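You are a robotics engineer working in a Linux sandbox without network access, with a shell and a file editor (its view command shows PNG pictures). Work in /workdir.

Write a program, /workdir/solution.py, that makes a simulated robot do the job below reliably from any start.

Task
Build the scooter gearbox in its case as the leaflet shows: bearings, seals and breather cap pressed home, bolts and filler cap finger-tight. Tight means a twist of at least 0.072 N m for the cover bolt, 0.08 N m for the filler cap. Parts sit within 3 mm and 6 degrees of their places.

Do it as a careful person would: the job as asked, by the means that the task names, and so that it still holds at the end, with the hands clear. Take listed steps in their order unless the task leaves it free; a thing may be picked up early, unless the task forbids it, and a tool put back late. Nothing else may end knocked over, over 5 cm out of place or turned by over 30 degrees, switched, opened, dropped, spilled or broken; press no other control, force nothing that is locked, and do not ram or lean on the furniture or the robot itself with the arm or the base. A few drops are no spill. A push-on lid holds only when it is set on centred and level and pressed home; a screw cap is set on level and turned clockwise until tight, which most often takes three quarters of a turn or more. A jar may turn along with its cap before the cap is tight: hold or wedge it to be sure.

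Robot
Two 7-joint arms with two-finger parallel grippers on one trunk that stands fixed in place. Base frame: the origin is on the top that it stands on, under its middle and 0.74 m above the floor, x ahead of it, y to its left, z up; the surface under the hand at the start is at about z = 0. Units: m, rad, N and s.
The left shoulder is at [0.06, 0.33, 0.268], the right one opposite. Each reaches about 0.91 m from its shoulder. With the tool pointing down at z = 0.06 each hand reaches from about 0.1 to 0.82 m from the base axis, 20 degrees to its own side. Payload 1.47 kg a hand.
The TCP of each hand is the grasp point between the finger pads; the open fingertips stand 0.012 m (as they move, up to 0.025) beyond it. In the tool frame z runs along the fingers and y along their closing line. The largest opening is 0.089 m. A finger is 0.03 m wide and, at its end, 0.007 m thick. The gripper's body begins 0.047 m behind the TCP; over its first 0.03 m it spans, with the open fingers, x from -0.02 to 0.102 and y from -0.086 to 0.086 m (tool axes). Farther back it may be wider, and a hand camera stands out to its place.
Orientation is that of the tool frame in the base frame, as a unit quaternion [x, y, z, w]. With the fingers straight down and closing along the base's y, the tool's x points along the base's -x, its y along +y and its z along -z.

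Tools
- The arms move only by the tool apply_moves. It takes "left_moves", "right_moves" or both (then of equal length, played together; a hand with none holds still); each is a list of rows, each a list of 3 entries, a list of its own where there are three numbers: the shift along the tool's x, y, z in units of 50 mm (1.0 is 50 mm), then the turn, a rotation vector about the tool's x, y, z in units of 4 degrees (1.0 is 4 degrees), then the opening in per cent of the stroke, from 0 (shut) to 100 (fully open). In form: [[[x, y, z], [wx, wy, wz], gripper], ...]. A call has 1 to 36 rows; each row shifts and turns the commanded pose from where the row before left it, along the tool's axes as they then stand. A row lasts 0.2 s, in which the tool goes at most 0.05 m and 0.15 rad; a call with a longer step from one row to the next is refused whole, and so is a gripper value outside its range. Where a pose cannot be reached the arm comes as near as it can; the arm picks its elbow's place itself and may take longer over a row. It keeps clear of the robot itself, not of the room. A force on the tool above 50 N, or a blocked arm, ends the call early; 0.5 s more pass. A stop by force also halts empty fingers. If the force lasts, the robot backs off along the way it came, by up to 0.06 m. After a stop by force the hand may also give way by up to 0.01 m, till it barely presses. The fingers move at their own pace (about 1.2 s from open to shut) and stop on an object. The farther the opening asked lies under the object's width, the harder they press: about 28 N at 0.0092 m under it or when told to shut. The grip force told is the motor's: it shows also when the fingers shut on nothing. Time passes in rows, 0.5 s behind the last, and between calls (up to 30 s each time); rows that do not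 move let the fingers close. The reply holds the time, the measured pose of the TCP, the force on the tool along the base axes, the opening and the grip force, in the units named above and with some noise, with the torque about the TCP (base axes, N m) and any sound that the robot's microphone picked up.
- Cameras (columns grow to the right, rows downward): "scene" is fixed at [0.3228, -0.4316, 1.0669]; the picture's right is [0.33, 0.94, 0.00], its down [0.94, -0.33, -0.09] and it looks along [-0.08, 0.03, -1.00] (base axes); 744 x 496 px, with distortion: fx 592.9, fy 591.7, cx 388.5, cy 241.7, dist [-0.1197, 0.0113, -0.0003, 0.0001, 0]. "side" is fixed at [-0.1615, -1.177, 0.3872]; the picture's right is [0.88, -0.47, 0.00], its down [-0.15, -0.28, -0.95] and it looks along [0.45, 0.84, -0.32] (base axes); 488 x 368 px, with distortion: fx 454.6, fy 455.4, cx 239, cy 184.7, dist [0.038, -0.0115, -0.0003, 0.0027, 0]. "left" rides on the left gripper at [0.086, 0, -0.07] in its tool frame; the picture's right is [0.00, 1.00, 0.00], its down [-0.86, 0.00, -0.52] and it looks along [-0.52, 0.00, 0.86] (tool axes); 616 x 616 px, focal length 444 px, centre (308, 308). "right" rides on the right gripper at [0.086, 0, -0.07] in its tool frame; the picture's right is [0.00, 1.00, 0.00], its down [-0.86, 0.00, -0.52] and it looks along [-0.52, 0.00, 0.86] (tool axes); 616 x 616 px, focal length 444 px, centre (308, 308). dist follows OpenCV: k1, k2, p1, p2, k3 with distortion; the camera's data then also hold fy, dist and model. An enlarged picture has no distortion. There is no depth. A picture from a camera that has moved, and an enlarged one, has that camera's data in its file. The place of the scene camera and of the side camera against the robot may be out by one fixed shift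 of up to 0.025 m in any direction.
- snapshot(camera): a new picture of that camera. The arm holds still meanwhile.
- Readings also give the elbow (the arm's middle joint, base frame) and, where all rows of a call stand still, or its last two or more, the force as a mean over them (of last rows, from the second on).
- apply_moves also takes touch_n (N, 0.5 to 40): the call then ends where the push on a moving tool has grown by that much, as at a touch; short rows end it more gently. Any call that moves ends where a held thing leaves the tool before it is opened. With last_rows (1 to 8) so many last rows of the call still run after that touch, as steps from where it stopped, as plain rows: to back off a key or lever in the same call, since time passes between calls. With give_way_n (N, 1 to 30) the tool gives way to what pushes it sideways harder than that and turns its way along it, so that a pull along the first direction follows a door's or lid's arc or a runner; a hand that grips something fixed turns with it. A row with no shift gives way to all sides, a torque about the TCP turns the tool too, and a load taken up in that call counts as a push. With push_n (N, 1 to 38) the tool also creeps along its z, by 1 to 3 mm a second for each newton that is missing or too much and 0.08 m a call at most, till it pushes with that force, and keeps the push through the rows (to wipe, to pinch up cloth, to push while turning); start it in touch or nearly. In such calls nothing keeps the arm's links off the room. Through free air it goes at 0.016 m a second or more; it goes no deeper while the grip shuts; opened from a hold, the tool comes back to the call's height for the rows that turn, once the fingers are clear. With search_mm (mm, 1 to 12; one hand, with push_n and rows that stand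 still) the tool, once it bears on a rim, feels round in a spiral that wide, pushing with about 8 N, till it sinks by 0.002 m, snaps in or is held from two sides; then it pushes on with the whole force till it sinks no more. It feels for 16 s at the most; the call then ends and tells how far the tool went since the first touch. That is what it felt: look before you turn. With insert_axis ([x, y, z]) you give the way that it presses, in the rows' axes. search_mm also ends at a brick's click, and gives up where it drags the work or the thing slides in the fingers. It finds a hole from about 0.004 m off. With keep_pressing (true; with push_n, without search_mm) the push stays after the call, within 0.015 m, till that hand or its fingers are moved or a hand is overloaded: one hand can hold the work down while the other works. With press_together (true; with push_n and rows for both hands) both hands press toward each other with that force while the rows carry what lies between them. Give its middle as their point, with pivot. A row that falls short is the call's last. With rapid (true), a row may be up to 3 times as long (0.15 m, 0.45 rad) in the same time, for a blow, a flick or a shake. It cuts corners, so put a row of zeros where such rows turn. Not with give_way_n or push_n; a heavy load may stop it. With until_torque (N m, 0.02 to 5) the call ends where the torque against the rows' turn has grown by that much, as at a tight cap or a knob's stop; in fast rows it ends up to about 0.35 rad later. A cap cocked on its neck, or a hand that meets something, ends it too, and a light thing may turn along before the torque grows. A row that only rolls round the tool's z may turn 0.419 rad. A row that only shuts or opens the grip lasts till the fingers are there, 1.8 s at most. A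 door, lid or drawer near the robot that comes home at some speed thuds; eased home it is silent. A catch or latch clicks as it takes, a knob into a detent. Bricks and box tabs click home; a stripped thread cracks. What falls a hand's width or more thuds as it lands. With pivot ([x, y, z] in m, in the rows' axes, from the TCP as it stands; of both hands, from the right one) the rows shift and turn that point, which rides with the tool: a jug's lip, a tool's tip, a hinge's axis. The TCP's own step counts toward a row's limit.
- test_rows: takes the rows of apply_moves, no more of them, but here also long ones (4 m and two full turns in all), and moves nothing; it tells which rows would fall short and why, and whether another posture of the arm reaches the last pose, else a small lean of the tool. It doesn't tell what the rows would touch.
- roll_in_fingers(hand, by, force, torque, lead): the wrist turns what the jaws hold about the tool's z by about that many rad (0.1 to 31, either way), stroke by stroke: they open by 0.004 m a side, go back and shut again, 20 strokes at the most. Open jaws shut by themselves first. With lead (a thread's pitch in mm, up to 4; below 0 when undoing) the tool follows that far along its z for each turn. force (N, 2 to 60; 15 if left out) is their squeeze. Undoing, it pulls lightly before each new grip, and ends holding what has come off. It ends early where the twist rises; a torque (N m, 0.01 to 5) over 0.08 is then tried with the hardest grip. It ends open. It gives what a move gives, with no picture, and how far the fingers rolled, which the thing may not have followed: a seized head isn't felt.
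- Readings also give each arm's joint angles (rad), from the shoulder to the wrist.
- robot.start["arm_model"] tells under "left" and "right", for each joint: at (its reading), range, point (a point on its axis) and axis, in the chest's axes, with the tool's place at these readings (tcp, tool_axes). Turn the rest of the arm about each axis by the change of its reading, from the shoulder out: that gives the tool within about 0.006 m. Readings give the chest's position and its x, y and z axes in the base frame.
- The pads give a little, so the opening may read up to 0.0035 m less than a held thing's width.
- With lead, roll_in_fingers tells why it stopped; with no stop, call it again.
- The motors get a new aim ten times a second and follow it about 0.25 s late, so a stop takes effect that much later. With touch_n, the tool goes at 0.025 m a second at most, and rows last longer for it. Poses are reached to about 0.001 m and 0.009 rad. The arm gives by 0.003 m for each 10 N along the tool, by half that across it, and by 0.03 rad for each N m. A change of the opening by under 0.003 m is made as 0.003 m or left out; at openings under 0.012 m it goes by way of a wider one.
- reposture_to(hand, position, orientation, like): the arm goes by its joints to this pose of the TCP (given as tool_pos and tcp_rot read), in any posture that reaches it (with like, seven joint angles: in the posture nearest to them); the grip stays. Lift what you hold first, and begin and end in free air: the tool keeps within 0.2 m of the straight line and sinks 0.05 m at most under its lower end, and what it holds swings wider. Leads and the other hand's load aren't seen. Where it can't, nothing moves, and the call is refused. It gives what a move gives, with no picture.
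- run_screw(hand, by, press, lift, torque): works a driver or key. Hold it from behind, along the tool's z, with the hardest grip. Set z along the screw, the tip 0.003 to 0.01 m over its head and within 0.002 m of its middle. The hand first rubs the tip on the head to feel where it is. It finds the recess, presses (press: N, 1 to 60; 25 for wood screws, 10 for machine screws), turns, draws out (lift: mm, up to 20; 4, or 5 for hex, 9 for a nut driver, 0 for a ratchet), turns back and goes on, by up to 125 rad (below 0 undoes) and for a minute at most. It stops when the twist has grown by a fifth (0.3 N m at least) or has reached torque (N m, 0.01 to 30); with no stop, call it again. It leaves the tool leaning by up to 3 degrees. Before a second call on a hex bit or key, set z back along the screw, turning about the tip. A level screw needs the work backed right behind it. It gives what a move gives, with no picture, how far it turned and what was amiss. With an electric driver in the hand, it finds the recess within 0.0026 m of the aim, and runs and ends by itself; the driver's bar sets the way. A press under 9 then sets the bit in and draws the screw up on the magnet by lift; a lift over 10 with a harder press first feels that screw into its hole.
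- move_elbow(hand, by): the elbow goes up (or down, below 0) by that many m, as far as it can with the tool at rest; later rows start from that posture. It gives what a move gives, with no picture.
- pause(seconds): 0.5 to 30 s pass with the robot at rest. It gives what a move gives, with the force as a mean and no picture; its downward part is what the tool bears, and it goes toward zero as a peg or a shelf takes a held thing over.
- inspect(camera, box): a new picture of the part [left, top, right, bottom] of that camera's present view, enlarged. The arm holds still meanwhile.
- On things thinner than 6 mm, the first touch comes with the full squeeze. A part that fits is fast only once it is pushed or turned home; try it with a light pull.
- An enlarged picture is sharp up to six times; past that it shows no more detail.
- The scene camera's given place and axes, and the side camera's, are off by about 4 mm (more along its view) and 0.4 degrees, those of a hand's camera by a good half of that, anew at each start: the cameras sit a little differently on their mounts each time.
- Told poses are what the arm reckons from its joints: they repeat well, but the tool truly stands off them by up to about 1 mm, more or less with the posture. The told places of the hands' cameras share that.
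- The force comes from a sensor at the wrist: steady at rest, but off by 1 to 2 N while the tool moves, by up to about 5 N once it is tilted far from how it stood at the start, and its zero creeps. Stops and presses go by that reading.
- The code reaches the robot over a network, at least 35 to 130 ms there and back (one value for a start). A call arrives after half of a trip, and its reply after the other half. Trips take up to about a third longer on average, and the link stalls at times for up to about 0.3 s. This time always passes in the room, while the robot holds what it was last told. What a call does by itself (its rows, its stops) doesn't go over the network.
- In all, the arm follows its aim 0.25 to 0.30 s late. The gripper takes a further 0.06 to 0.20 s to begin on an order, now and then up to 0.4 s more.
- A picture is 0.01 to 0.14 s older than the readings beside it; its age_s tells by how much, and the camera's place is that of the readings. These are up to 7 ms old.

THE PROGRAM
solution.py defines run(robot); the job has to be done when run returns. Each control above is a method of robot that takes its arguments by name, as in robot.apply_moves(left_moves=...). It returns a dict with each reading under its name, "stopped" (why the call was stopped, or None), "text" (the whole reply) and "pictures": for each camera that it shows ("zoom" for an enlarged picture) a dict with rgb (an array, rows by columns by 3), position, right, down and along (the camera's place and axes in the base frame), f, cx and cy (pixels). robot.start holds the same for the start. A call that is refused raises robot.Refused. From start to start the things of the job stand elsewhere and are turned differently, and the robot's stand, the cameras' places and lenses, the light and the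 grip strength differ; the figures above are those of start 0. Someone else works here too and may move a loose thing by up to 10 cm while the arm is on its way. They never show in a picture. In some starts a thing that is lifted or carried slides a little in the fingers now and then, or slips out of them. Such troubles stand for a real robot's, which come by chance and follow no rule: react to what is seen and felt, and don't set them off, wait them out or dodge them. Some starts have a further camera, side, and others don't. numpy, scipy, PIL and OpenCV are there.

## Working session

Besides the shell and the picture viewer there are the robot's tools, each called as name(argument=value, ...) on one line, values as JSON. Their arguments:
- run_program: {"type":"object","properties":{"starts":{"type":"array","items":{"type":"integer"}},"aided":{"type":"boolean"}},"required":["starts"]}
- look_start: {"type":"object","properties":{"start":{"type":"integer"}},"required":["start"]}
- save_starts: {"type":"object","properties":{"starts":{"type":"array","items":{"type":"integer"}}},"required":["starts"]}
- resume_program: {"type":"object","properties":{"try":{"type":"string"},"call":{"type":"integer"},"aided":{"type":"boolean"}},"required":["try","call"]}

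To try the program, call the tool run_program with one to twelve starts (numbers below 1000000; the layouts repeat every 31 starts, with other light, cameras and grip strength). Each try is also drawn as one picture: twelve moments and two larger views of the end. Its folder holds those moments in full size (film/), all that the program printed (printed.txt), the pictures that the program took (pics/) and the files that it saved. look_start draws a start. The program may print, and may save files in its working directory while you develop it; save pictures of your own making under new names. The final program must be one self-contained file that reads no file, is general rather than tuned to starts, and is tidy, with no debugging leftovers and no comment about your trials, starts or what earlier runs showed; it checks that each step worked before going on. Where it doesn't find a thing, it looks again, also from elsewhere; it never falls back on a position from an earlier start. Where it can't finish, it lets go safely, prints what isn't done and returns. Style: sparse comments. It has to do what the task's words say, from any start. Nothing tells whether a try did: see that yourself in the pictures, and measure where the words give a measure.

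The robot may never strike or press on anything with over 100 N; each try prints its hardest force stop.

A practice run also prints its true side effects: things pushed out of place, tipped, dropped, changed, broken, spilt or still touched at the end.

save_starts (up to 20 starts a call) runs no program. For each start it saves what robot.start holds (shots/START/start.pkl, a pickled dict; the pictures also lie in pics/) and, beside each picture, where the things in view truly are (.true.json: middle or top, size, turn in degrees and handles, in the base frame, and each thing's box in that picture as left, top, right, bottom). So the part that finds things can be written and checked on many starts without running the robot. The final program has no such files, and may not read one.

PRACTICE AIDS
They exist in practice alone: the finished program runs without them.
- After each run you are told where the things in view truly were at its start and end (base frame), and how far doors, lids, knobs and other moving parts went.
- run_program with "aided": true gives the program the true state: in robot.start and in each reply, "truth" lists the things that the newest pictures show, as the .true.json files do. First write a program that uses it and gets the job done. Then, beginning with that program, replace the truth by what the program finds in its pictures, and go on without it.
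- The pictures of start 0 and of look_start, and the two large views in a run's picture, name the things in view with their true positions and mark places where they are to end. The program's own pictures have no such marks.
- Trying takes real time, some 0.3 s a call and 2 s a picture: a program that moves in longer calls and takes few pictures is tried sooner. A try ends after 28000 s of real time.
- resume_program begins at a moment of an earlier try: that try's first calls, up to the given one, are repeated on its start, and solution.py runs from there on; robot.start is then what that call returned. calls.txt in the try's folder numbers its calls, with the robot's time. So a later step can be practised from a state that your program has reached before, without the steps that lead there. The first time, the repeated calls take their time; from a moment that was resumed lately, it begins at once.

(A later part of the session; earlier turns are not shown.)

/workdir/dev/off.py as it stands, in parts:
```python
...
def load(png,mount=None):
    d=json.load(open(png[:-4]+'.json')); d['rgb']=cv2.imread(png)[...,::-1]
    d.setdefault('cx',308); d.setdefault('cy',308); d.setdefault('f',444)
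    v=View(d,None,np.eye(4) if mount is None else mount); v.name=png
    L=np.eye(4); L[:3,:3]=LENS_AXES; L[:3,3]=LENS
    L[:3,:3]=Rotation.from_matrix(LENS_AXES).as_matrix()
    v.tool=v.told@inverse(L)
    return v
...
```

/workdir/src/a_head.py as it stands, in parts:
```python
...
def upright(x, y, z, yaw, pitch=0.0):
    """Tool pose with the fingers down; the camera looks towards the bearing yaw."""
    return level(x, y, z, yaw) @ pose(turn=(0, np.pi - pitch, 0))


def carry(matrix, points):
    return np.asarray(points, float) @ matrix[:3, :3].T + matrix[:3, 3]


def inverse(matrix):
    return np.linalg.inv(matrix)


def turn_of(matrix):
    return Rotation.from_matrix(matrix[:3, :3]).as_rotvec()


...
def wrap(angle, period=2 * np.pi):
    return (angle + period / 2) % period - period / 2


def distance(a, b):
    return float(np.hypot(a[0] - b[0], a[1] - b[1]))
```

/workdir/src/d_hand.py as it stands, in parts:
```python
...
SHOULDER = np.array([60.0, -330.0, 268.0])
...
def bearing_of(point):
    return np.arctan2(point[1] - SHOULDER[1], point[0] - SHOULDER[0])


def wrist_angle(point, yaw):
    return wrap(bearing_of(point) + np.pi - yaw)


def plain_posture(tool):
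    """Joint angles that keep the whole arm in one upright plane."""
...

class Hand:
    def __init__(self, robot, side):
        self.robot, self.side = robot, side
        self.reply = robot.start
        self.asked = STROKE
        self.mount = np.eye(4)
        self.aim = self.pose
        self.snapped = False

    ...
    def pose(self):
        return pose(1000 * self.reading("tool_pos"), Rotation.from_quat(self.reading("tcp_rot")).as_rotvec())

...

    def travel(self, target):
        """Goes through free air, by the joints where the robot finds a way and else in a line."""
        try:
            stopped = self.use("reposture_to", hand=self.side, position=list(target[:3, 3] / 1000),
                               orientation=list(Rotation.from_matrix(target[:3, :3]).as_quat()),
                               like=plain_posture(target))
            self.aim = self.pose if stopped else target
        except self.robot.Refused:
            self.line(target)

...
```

```bash
cd /workdir && grep -E '^(98|99|105|111|114|126) ' runs/015_start0/log.txt | cut -c1-500; grep -c "out of reach" runs/015_start*/log.txt; grep -h -o "||.*" runs/01[0-5]*/log.txt | sed -E 's/[0-9.]+/N/g' | sort | uniq -c | sort -rn | head; python - <<'E'
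import pickle,glob,json,numpy as np
s=pickle.load(open('/workdir/shots/0/start.pkl','rb'))
print(json.dumps(s['arm_model']['right'])[:2000])
print({k:v for k,v in s['pictures']['right'].items() if k!='rgb'})
d=[]
for i in range(31):
    for f in glob.glob(f'/workdir/shots/{i}/pics/*.true.json'):
        for t in json.load(open(f))['things']:
            d.append((round(np.hypot(t['centre'][0]*1000-60,t['centre'][1]*1000+330)),i,t['name'],tuple(t['centre'])))
for x in sorted(set(d))[:22]: print(x)
print(sorted(set(d))[-3:])
E
cat runs/015_start0/pics/$(ls runs/015_start0/pics | grep zoom.json | tail -1)
```

```text
98 apply_ r1 d=[-0.  -0.   1.3] w=[0. 0. 0.] g=0.0 -> t=159 p=[ 239.1 -422.1   56. ] yaw=90.2 tilt=[ 0.2 -0.2] F=[-0.2 -0.1 -0.4] T=[ 0.02 -0.03 -0.01] o=34.8/28
99 apply_ r1 d=[-0.  -0.   1.3] w=[0. 0. 0.] g=0.0 -> t=159 p=[ 239.1 -422.1   55.9] yaw=90.2 tilt=[ 0.1 -0.2] F=[-0.1  0.1 -0.3] T=[-0.01 -0.01 -0.01] o=34.8/28
105 apply_ r1 d=[-0.   0.   1.3] w=[0. 0. 0.] g=0.0 -> t=164 p=[ 239.1 -422.1   55.9] yaw=90.2 tilt=[ 0.1 -0.2] F=[-0.2  0.1 -0.3] T=[-0.02 -0.03 -0.01] o=34.8/27
111 apply_ r1 d=[-0.   0.   1.3] w=[0. 0. 0.] g=0.0 -> t=169 p=[ 239.1 -422.1   55.9] yaw=90.2 tilt=[ 0.1 -0.2] F=[ 0.   0.  -0.3] T=[-0.01 -0.01 -0.01] o=34.8/28
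114 apply_ r1 d=[-0.3 -1.4  2. ] w=[-0.1 -0.2  0.3] g=0.0 touch_n=6 -> t=171 p=[ 240.5 -421.5   55.6] yaw=89.6 tilt=[-0.2 -0.1] F=[-0.1  0.  -0.3] T=[-0.01 -0.01  0.  ] o=34.8/28
126 apply_ r1 d=[-0.  -0.   1.3] w=[0. 0. 0.] g=0.0 -> t=181 p=[ 239.4 -423.1   54.1] yaw=89.6 tilt=[-0.6 -0.6] F=[ 0.2 -0.1 -0.3] T=[ 0.01  0.02 -0.02] o=34.8/28
runs/015_start0/log.txt:1
runs/015_start5/log.txt:1
runs/015_start9/log.txt:0
      9 || heard: snap
      2 || the right tool went since the first touch: [N, N, -N]
      1 || the right tool went since the first touch: [-N, -N, -N]
      1 || right hand out of reach, approached as far as the arm can: row N (row N: the arm would meet the robot's body; short by N m and N rad)
      1 || right hand out of reach, approached as far as the arm can: row N (row N: joint N at its end (N is at the shoulder); short by N m and N rad)
{"at": [-1.5139, -0.2618, -0.03246, 1.97885, -0.0082, 1.42593, 1.59994], "range": [[-3.05433, 3.05433], [-2.02458, 2.05949], [-3.05433, 3.05433], [-0.05236, 3.15905], [-3.05433, 3.05433], [-1.65806, 3.10669], [-3.05433, 3.05433]], "point": [[0.06, -0.33, 0.0], [0.06, -0.33, 0.0], [0.0557, -0.2543, 0.283], [0.0569, -0.305, 0.2966], [0.0656, -0.655, 0.3234], [0.0656, -0.655, 0.3234], [0.0676, -0.7308, 0.2263]], "axis": [[0.0, 0.0, 1.0], [0.9984, 0.0569, 0.0], [-0.0147, 0.2584, 0.9659], [0.9996, 0.0256, 0.0084], [0.0265, -0.989, -0.1458], [0.9996, 0.0267, 0.0003], [0.0003, 0.0015, -1.0]], "slides": [false, false, false, false, false, false, false], "tcp": [0.0677, -0.7306, 0.0765], "tool_axes": [[-1.0, 0.0024, -0.0003], [0.0024, 1.0, 0.0015], [0.0003, 0.0015, -1.0]]}
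{'position': array([-0.0176, -0.7307,  0.4141]), 'right': array([0.0034, 1.    , 0.0024]), 'down': array([ 0.8546, -0.0041,  0.5194]), 'along': array([ 5.194e-01,  2.000e-04, -8.546e-01]), 'f': 443.6, 'cx': 308.0, 'cy': 308.0, 'age_s': 0.102}
(152, 10, 'small ball bearing', (0.065, -0.482, 0.005))
(156, 29, 'small ball bearing', (0.129, -0.47, 0.005))
(167, 4, 'small ball bearing', (0.091, -0.494, 0.005))
(170, 27, 'small ball bearing', (0.082, -0.499, 0.005))
(171, 5, 'small ball bearing', (0.023, -0.497, 0.005))
(176, 20, 'small ball bearing', (0.102, -0.501, 0.005))
(179, 30, 'gearbox cover', (0.126, -0.164, 0.009))
(181, 3, 'small ball bearing', (0.108, -0.505, 0.005))
(185, 30, 'small ball bearing', (0.11, -0.508, 0.005))
(188, 14, 'small ball bearing', (0.163, -0.487, 0.005))
(188, 21, 'small ball bearing', (0.142, -0.499, 0.005))
(190, 12, 'gearbox cover', (0.144, -0.16, 0.009))
(192, 7, 'gearbox cover', (0.122, -0.148, 0.009))
(193, 17, 'gearbox cover', (0.136, -0.153, 0.009))
(193, 18, 'gearbox cover', (0.138, -0.153, 0.009))
(195, 26, 'gearbox cover', (0.175, -0.173, 0.009))
(196, 8, 'small ball bearing', (0.04, -0.525, 0.005))
(200, 4, 'gearbox cover', (0.17, -0.163, 0.009))
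(203, 10, 'gearbox cover', (0.211, -0.195, 0.009))
(205, 5, 'gearbox cover', (0.18, -0.164, 0.009))
(207, 8, 'gearbox cover', (0.15, -0.144, 0.009))
(207, 27, 'gearbox cover', (0.187, -0.166, 0.009))
[(605, 22, 'cover bolt', (0.486, -0.759, 0.018)), (607, 13, 'cover bolt', (0.473, -0.775, 0.018)), (612, 26, 'cover bolt', (0.485, -0.77, 0.018))]
{"position": [0.3803, -0.3898, 0.2291], "right": [0.2524, -0.9676, 0.0061], "down": [-0.8318, -0.2138, 0.5123], "along": [-0.4944, -0.1344, -0.8588], "f": 2653.1, "cx": 311.0, "cy": -317.0, "age_s": 0.12}
```

```bash
cd /workdir && grep "meet the robot" runs/015_start0/log.txt | cut -c1-330; python - <<'E'
p='/workdir/src/d_hand.py'; s=open(p).read()
a=s.index("def wrist_angle("); b=s.index("class Hand:")
s=s[:a]+'''def swing_for(point):
    """How far the forearm has to swing aside so that the elbow need not fold to its end."""
    out = distance(point, SHOULDER)
    up = max(point[2] + 247 - SHOULDER[2], 0)
    return float(np.arccos(np.clip((out ** 2 + up ** 2 + 76 ** 2 - 160 ** 2) / (2 * 76 * out), -1, 1)))


def wrist_angle(point, yaw, swing=0.0):
    return wrap(bearing_of(point) + swing + np.pi - yaw)


def posture(tool, swing):
    """Joint angles with the elbow up and the forearm's upright plane turned by swing from the tool's bearing."""
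    flange = tool[:3, 3] - 247 * tool[:3, 2]
    heading = bearing_of(flange) + swing
    wrist = flange - SHOULDER - 76 * np.array([np.cos(heading), np.sin(heading), 0])
    upper, fore, upper_bend, fore_bend = 297.7, 351.2, 0.1773, 0.2225
    span = np.clip(np.linalg.norm(wrist), 60, upper + fore - 1)
    lean = np.arctan2(np.hypot(*wrist[:2]), wrist[2]) - upper_bend
    lean -= np.arccos((upper ** 2 + span ** 2 - fore ** 2) / (2 * upper * span))
    elbow = np.pi - np.arccos((upper ** 2 + fore ** 2 - span ** 2) / (2 * upper * fore)) + upper_bend + fore_bend
    arms = Rotation.from_rotvec(np.outer(np.linspace(-1.5, 1.5, 301), wrist / span))
    arms = arms * Rotation.from_euler("ZY", (np.arctan2(wrist[1], wrist[0]), lean))
    forearms = arms * Rotation.from_rotvec((0, elbow, 0))
    best = np.argmin(abs(forearms.apply((0, 0, 1)) @ (-np.sin(heading), np.cos(heading), 0)))
    rest = forearms[best].inv() * Rotation.from_matrix(tool[:3, :3] * (-1, -1, 1))

    def joints(turn):
        m = turn.as_matrix()
        options = [(np.arctan2(s * m[1, 2], s * m[0, 2]), s * np.arccos(m[2, 2]), np.arctan2(s * m[2, 1], -s * m[2, 0]))
                   for s in (1, -1)]
        return options

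    shoulder = min(joints(arms[best]), key=lambda angles: abs(angles[2]))
    return [float(angle) for angle in (*shoulder, elbow, *joints(rest)[0])]


'''+s[b:]
s=s.replace("def travel(self, target):","def travel(self, target, swing=0.0):").replace("like=plain_posture(target))","like=posture(target, swing))")
open(p,'w').write(s)
E
cat > /tmp/a.py <<'E'
exec(open('/workdir/dev/off.py').read())
M=pickle.load(open('/workdir/shots/0/start.pkl','rb'))['arm_model']['right']
def fk(q):
    T=np.eye(4)
    for a,p,x,qq in zip(M['at'],M['point'],M['axis'],q):
        p=np.array(p)*1000; x=np.array(x)/np.linalg.norm(x)
        T=T@pose(p)@pose(turn=x*(qq-a))@pose(-p)
    E=np.eye(4); E[:3,:3]=np.array(M['tool_axes']).T; E[:3,3]=np.array(M['tcp'])*1000
    return pose((0,0,267.8))@T@E
for P,yaw,sw in (((65,-482,240),0,0),((65,-482,240),0,1.3),((65,-482,30),1,-1.3),((240,-372,50),-1.57,1),((480,-700,50),2,0),((300,-430,240),2,0),((330,-430,240),2,.3)):
    t=upright(*P,yaw); q=posture(t,sw); e=inverse(t)@fk(q); print(np.array(q),e[:3,3],turn_of(e), wrist_angle(P,yaw,sw), swing_for(P))
E
python /tmp/a.py
```

```text
147 apply_ r2 d=[-0.9 -0.1  5.9] w=[-0.3  0.6 -0.2] g=0.0 touch_n=6 -> t=199 p=[ 239.4 -422.1   59.1] yaw=90.1 tilt=[-0.1 -1.2] F=[ 0.  -0.1 -0.5] T=[ 0.01 -0.01 -0.01] o=34.8/28 || right hand out of reach, approached as far as the arm can: row 2 (row 2: the arm would meet the robot's body; short by 0.003 m and 0.0 rad)
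[-1.54 -1.28 -0.    2.83  0.    1.59  1.6 ] [-0.01  0.05 -0.09] [ 0. -0.  0.] 1.6036792066004084 0.0
[ 2.7  -1.49  0.6   2.71  0.63  1.84 -0.2 ] [148.23  32.83  -0.06] [ 0.  0. -0.] 2.9036792066004082 0.0
[ 0.23 -1.52 -1.49  3.1  -1.49  1.52  2.33] [-110.36 -104.07   -0.02] [-0.  0.  0.] -0.6963207933995914 1.4237919481221561
[ 0.64 -1.55 -1.38  3.07 -1.38  1.57 -1.  ] [-12.02   9.33  -0.03] [0. 0. 0.] -0.8008245868667885 0.9999473415424817
[-0.72  0.53  0.    1.86  0.    0.75  0.42] [-0.07  0.02 -0.1 ] [ 0.  0. -0.] 0.4194013220898052 0.0
[-0.39 -0.77  0.    2.64  0.    1.27  0.75] [-0.06  0.05 -0.1 ] [ 0. -0. -0.] 0.7468015338900318 0.0
[ 0.19 -0.73 -0.44  2.57 -0.3   1.27  1.08] [ 0.2   0.18 -0.1 ] [ 0. -0.  0.] 1.0868870015788534 0.0
```

View /workdir/runs/015_start5/film.png

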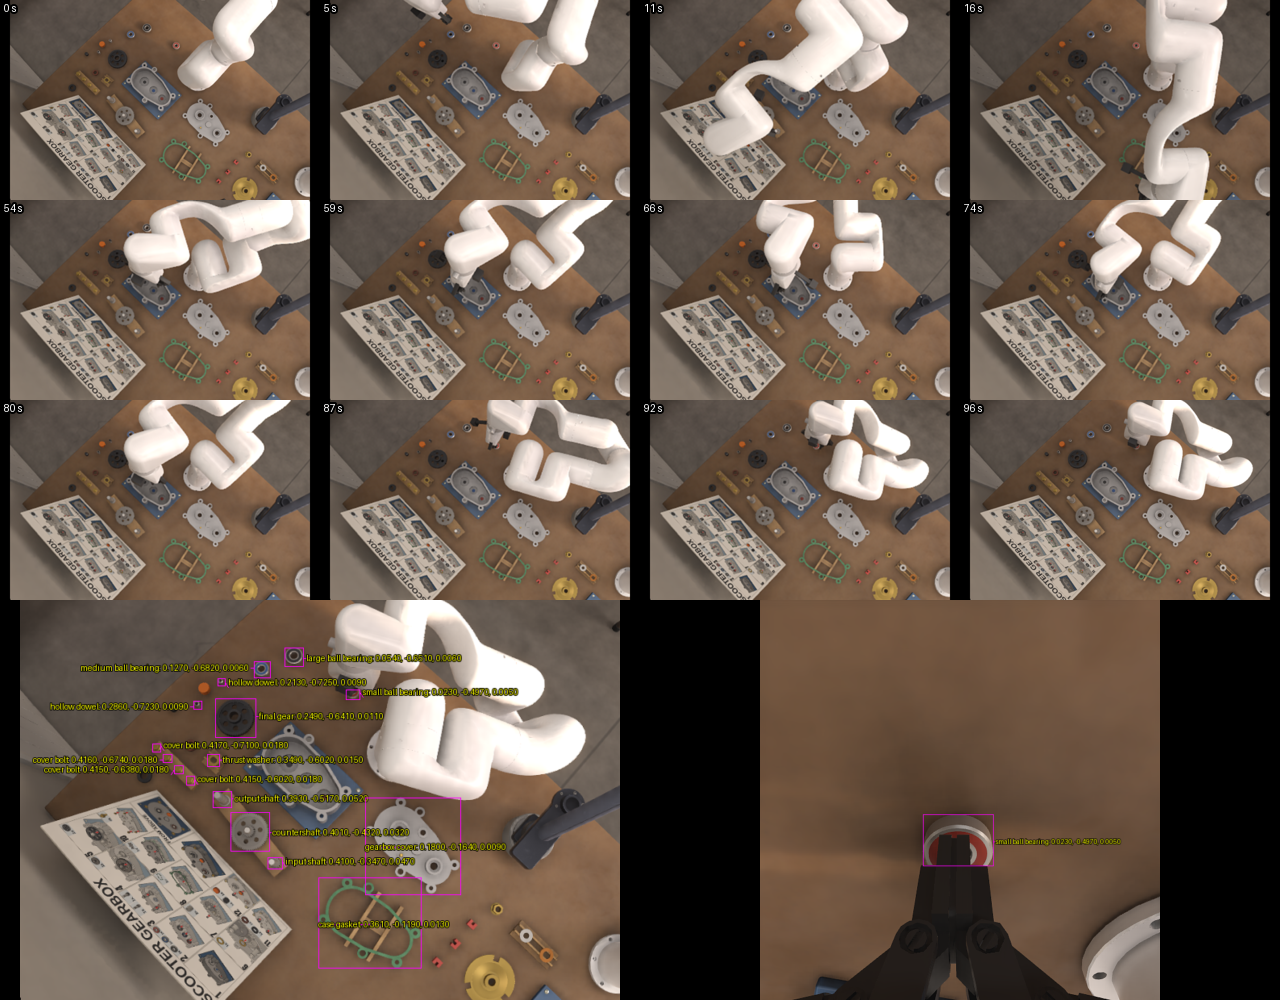

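```bash
cd /workdir && cat > /tmp/b.py <<'E'
exec(open('/tmp/a.py').read().split('for P,yaw')[0])
from scipy.optimize import least_squares
lo,hi=np.array(M['range']).T
def elbow(q):
    T=np.eye(4)
    for a,p,x,qq in list(zip(M['at'],M['point'],M['axis'],q))[:3]:
        p=np.array(p)*1000; x=np.array(x)/np.linalg.norm(x); T=T@pose(p)@pose(turn=x*(qq-a))@pose(-p)
    return carry(pose((0,0,267.8))@T,np.array(M['point'][3])*1000)
rng=np.random.default_rng(0)
for P in ((240,-422,48),(240,-372,48),(23,-497,38),(65,-482,29)):
    t=upright(*P,bearing_of(P)+np.pi)
    print(P,round(distance(P,SHOULDER)))
    for q4 in (3.15,3.05,2.9,2.75,2.6):
        out=set()
        for k in range(25):
            def res(x):
                q=np.insert(x,3,q4); e=inverse(t)@fk(np.r_[q,0]); return np.r_[e[:3,3],100*e[:2,2],100*(e[2,2]-1)]
            l=np.delete(lo[:6],3);h=np.delete(hi[:6],3)
            s=least_squares(res,rng.uniform(l,h),bounds=(l,h),max_nfev=60)
            if s.cost<.05:
                q=np.insert(s.x,3,q4)
                if elbow(np.r_[q,0])[2]>150 and q[4]>0: out.add(str(q.round(1))+str(elbow(np.r_[q,0]).round(-1)))
        for o in out: print('  ',o)
E
timeout 500 python /tmp/b.py
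```

```text
(240, -422, 48) 202
   [-0.8 -0.7  0.6  3.2  0.6  0.7][ -20. -200.  520.]
   [ 2.3  0.7 -2.5  3.2  0.6  0.7][ -20. -200.  520.]
   [-1.4 -1.6  1.4  3.   1.4  1.6][ 70. -30. 260.]
   [ 1.7  1.6 -1.7  3.   1.4  1.6][ 70. -30. 260.]
(240, -372, 48) 185
   [ 2.2  1.1 -2.   3.2  1.1  1.1][ -60. -100.  420.]
   [-0.9 -1.1  1.1  3.2  1.1  1.1][ -60. -100.  420.]
   [ 1.5 -0.9 -1.3  2.9  2.  -1. ][  90. -560.  450.]
   [ 1.1 -0.2 -1.2  2.8  2.7 -0.5][  80. -390.  560.]
(23, -497, 38) 171
   [ 2.9  0.6  1.9  2.9  2.2 -0.7][ -90. -350.  530.]
(65, -482, 29) 152
   [ 0.2 -1.1 -1.4  3.   1.8 -1.1][-180. -430.  420.]
   [-2.9  1.1  1.8  3.   1.8 -1.1][-180. -430.  420.]
   [ 2.9  0.3  2.1  2.9  2.5 -0.5][ -10. -360.  560.]
```

```bash
cd /workdir && ls && wc -l src/* dev/* && cat src/a_head.py src/b_parts.py
```

```text
dev
pics
runs
shots
solution.py
src
start0
   69 src/a_head.py
  148 src/b_parts.py
  232 src/c_vision.py
  170 src/d_hand.py
  131 src/e_bench.py
  184 src/f_job.py
   80 src/z_dev.py
   77 dev/base0.py
   10 dev/build.py
    0 dev/case_fit.pkl
   32 dev/g1.py
   17 dev/g2.py
   13 dev/g3.py
   20 dev/g4.py
   62 dev/geo.py
   47 dev/m1.py
   44 dev/m2.py
   18 dev/m3.py
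    9 dev/mont.py
   57 dev/off.py
   21 dev/rect.py
    4 dev/show.sh
   16 dev/t1.py
   18 dev/t2.py
   28 dev/t3.py
   14 dev/t4.py
   26 dev/t5.py
 1547 total
"""Builds the scooter gearbox with the right hand, in the order of the leaflet.

Lengths are in mm and angles in rad. Poses are 4 x 4 matrices in the robot's base frame.
"""
from dataclasses import dataclass
from itertools import combinations, permutations, product

import cv2
import numpy as np
from scipy import ndimage
from scipy.spatial.transform import Rotation

DEG = np.pi / 180


class Trouble(Exception):
    """A step did not work this time."""


class GiveUp(Exception):
    """The job cannot go on."""


# Poses

def pose(xyz=(0, 0, 0), turn=(0, 0, 0)):
    matrix = np.eye(4)
    matrix[:3, :3] = Rotation.from_rotvec(turn).as_matrix()
    matrix[:3, 3] = xyz
    return matrix


def level(x, y, z, yaw=0.0):
    return pose((x, y, z), (0, 0, yaw))


def upright(x, y, z, yaw, pitch=0.0):
    """Tool pose with the fingers down; the camera looks towards the bearing yaw."""
    return level(x, y, z, yaw) @ pose(turn=(0, np.pi - pitch, 0))


def carry(matrix, points):
    return np.asarray(points, float) @ matrix[:3, :3].T + matrix[:3, 3]


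def inverse(matrix):
    return np.linalg.inv(matrix)


def turn_of(matrix):
    return Rotation.from_matrix(matrix[:3, :3]).as_rotvec()


def yaw_of(matrix):
    return np.arctan2(-matrix[0, 1], matrix[1, 1])


def tilt_of(matrix):
    return np.arccos(min(1.0, abs(matrix[2, 2])))


def wrap(angle, period=2 * np.pi):
    return (angle + period / 2) % period - period / 2


def distance(a, b):
    return float(np.hypot(a[0] - b[0], a[1] - b[1]))


# Shapes. An edge point is x, y, z, its outward normal, and the side from which it shows (0: any, 1: near, -1: far).

def circle(radius, z, x=0.0, y=0.0, side=0):
    angles = np.linspace(0, 2 * np.pi, int(np.clip(5 * radius, 24, 80)), endpoint=False)
    c, s = np.cos(angles), np.sin(angles)
    return np.c_[x + radius * c, y + radius * s, z + 0 * c, c, s, side + 0 * c]


def rings(z, *radii):
    return np.vstack([circle(radius, z) for radius in radii])


def moved(edges, by):
    return np.c_[carry(by, edges[:, :3]), edges[:, 3:5] @ by[:2, :2].T, edges[:, 5]]


def repeated(edges, count):
    return np.vstack([moved(edges, level(0, 0, 0, 2 * np.pi * i / count)) for i in range(count)])


def straight(x, y_from, y_to, z):
    return np.linspace((x, y_from, z, 1, 0, 0), (x, y_to, z, 1, 0, 0), 8)


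# The case, its gasket and its cover share one plan, with x towards the output shaft.
INPUT, COUNTER, OUTPUT = (-57.8, 0.0), (-7.6, 0.0), (46.6, 0.0)
BOLT_HOLES = ((87.55, 45.47), (-87.55, -35.33), (87.55, -45.47), (-87.55, 35.33))
DOWEL_HOLES = ((-17.87, 58.3), (44.5, -61.25))
NIPPLE, FILLER_HOLE = (6.35, 34.13), (8.4, -34.14)
CAVITY = ((INPUT, 32.5), (COUNTER, 46.3), (OUTPUT, 48.2))
WALL, LUG = 6.0, 11.0


def beyond_cavity(points):
    angles = np.linspace(0, 2 * np.pi, 180, endpoint=False)
    normals = np.c_[np.cos(angles), np.sin(angles)]
    support = np.max([normals @ centre + radius for centre, radius in CAVITY], 0)
    return (np.asarray(points)[..., :2] @ normals.T - support).max(-1)


def contour(grown, z):
    """The cavity's outline, grown outwards."""
    corners = np.vstack([circle(radius + grown, 0, *centre)[:, :2] for centre, radius in CAVITY])
    hull = cv2.convexHull(corners.astype(np.float32))[:, 0].astype(float)
    loop = np.vstack([hull, hull[:1]])
    run = np.r_[0, np.cumsum(np.linalg.norm(np.diff(loop, axis=0), axis=1))]
    at = np.arange(0, run[-1], 2.5)
    x, y = (np.interp(at, run, loop[:, i]) for i in (0, 1))
    normal = np.c_[np.roll(y, -1) - np.roll(y, 1), np.roll(x, 1) - np.roll(x, -1)]
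    return np.c_[x, y, z + 0 * x, normal / np.linalg.norm(normal, axis=1, keepdims=True), 0 * x]


def flange(z, bolt_radius, dowel_radius, hollow):
    outer = contour(WALL, z)
    edges = [contour(0, z)] if hollow else []
    for centre in BOLT_HOLES + DOWEL_HOLES:
        lug = circle(LUG, z, *centre)
        outer = outer[np.linalg.norm(outer[:, :2] - centre, axis=1) > LUG + 1]
        edges += [lug[beyond_cavity(lug) > WALL + 1],
                  circle(bolt_radius if centre in BOLT_HOLES else dowel_radius, z, *centre)]
    return np.vstack(edges + [outer])


# Tints as log(red / green) and log(green / blue) with their spreads, then brightness against the surroundings.
TINTS = {
    "table": (0.24, 0.26, 0.10, 0.20, 0.0, 9.0),
    "wood": (0.23, 0.35, 0.13, 0.20, 0.0, 9.0),
    "grey": (0.04, 0.02, 0.12, 0.18, 0.0, 9.0),
    "bright": (0.04, 0.03, 0.13, 0.20, 0.9, 9.0),
    "dark": (0.03, 0.0, 0.12, 0.18, 0.0, 0.95),
    "hole": (0.17, 0.14, 0.18, 0.24, 0.0, 1.0),
    "blue": (-0.32, -0.42, 0.25, 0.25, 0.0, 9.0),
    "red": (0.78, 0.10, 0.22, 0.15, 0.0, 9.0),
    "brown": (0.47, 0.17, 0.12, 0.13, 0.0, 9.0),
    "orange": (0.58, 0.73, 0.20, 0.30, 0.0, 9.0),
    "yellow": (0.18, 0.64, 0.16, 0.20, 0.0, 9.0),
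    "green": (-0.34, 0.27, 0.20, 0.20, 0.0, 9.0),
}


@dataclass(frozen=True, eq=False)
class Kind:
    """A kind of part; its frame lies in the middle of its top face.

    It is searched for by its rims and by the tints at its probes, and measured by its edges, which repeat
    with the period. It lies raised above the table if it comes on a stand.
    """
    name: str
    height: float
    radius: float
    rims: np.ndarray
    probes: tuple
    edges: np.ndarray
    period: float = 0.0
    raised: float = 0.0

    @property
    def top(self):
        return self.height + self.raised


def ring_part(name, height, radius, radii, *probes):
    probes = [(tint, circle(at, 0)) for tint, at in probes] + [("table", circle(radius + 5, -height / 2))]
    return Kind(name, height, radius, rings(0, *radii), tuple(probes), rings(0, *radii))


def shaft(name, height, radius, face, *steps):
    probes = (("bright", circle(3.0, 0)), ("grey", circle(radius - 2, 24 - height, side=1)),
              ("wood", circle(17, 10 - height, side=1)))
    edges = np.vstack([circle(face, 0)] + [circle(*step, side=1) for step in steps])
    return Kind(name, height, radius, circle(face, 0), probes, edges, raised=6)


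def gear(name, height, radius, hub, recess, hole, raised):
    probes = (("grey", circle(hub[-1] - 2.5, 0)), ("grey", circle(recess[0] + 2, recess[1])))
    edges = np.vstack([rings(0, *hub), repeated(circle(*hole), 6)])
    return Kind(name, height, radius, np.vstack([rings(0, *hub), circle(*recess)]), probes, edges, 60 * DEG, raised)


def flange_part(name, height, holes, hollow, tint, raised=0.0, more=np.zeros((0, 6))):
    edges = flange(0, *holes, hollow)
    return Kind(name, height, 105, edges, ((tint, contour(3, 0)),), np.vstack([edges, more]), 360 * DEG, raised)


LARGE_BEARING = ring_part("large bearing", 12, 20, (9.16, 11.16, 17.34, 19.06), ("dark", 14.2), ("bright", 10.2))
MEDIUM_BEARING = ring_part("medium bearing", 11, 17.5, (8.16, 10.16, 14.86, 16.58), ("blue", 12.5))
SMALL_BEARING = ring_part("small bearing", 10, 16, (6.7, 8.66, 13.38, 15.04), ("red", 11))
DOWEL = ring_part("dowel", 18, 6, (3.94, 5.14), ("bright", 4.6), ("hole", 1.5))
OUTPUT_SEAL = ring_part("output seal", 9, 16, (8.6, 15.24), ("dark", 10.2), ("dark", 13.5))
INPUT_SEAL = ring_part("input seal", 9, 13, (7.76, 12.12), ("brown", 10))
BREATHER = ring_part("breather cap", 15, 7.4, (5.5, 7.2), ("dark", 1.5), ("dark", 4.6))
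FILLER = ring_part("filler cap", 21, 12.5, (11.9,), ("orange", 3), ("orange", 9))
OUTPUT_SHAFT = shaft("output shaft", 92, 12, 6.22, (9.75, -68), (12, -68), (12, -84))
INPUT_SHAFT = shaft("input shaft", 82, 10.5, 5.54, (7.35, -57))
COUNTERSHAFT = gear("countershaft", 52, 39, (5.56,), (31.9, -31), (4.88, -33.7, 22.0), 6)
FINAL_GEAR = gear("final gear", 22, 43, (9.87, 15.02), (34.85, -10), (5.93, -12.55, 24.95), 0)
WASHER = Kind("thrust washer", 2, 13, rings(0, 7.7, 13), (("yellow", circle(10.3, 0)), ("hole", circle(3, 0))),
              rings(0, 7.7, 13), raised=14)
RAILS = repeated(np.vstack([straight(x, side * 13, side * 19, -2) for x in (7, 11.2) for side in (1, -1)]), 2)
BOLT = Kind("bolt", 36, 8.5, circle(6.8, 0), (("yellow", circle(4, 0)), ("yellow", circle(7, -9))),
            np.vstack([repeated(straight(6.5, -3, 3, 0), 6), circle(8.5, -11, side=1)]), 60 * DEG)
CASE = flange_part("case", 63.7, (4.05, 6.06), True, "grey")
GASKET = flange_part("gasket", 2, (4.5, 6.3), True, "green", 12)
COVER = flange_part("cover", 6, (4.48, 6.24), False, "grey", more=np.vstack(
    [circle(radius, 12, *centre) for centre, radii in ((INPUT, (13.17, 18.1)), (OUTPUT, (16.19, 21.12)))
     for radius in radii] + [circle(6.08, 3, *FILLER_HOLE)]))
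```

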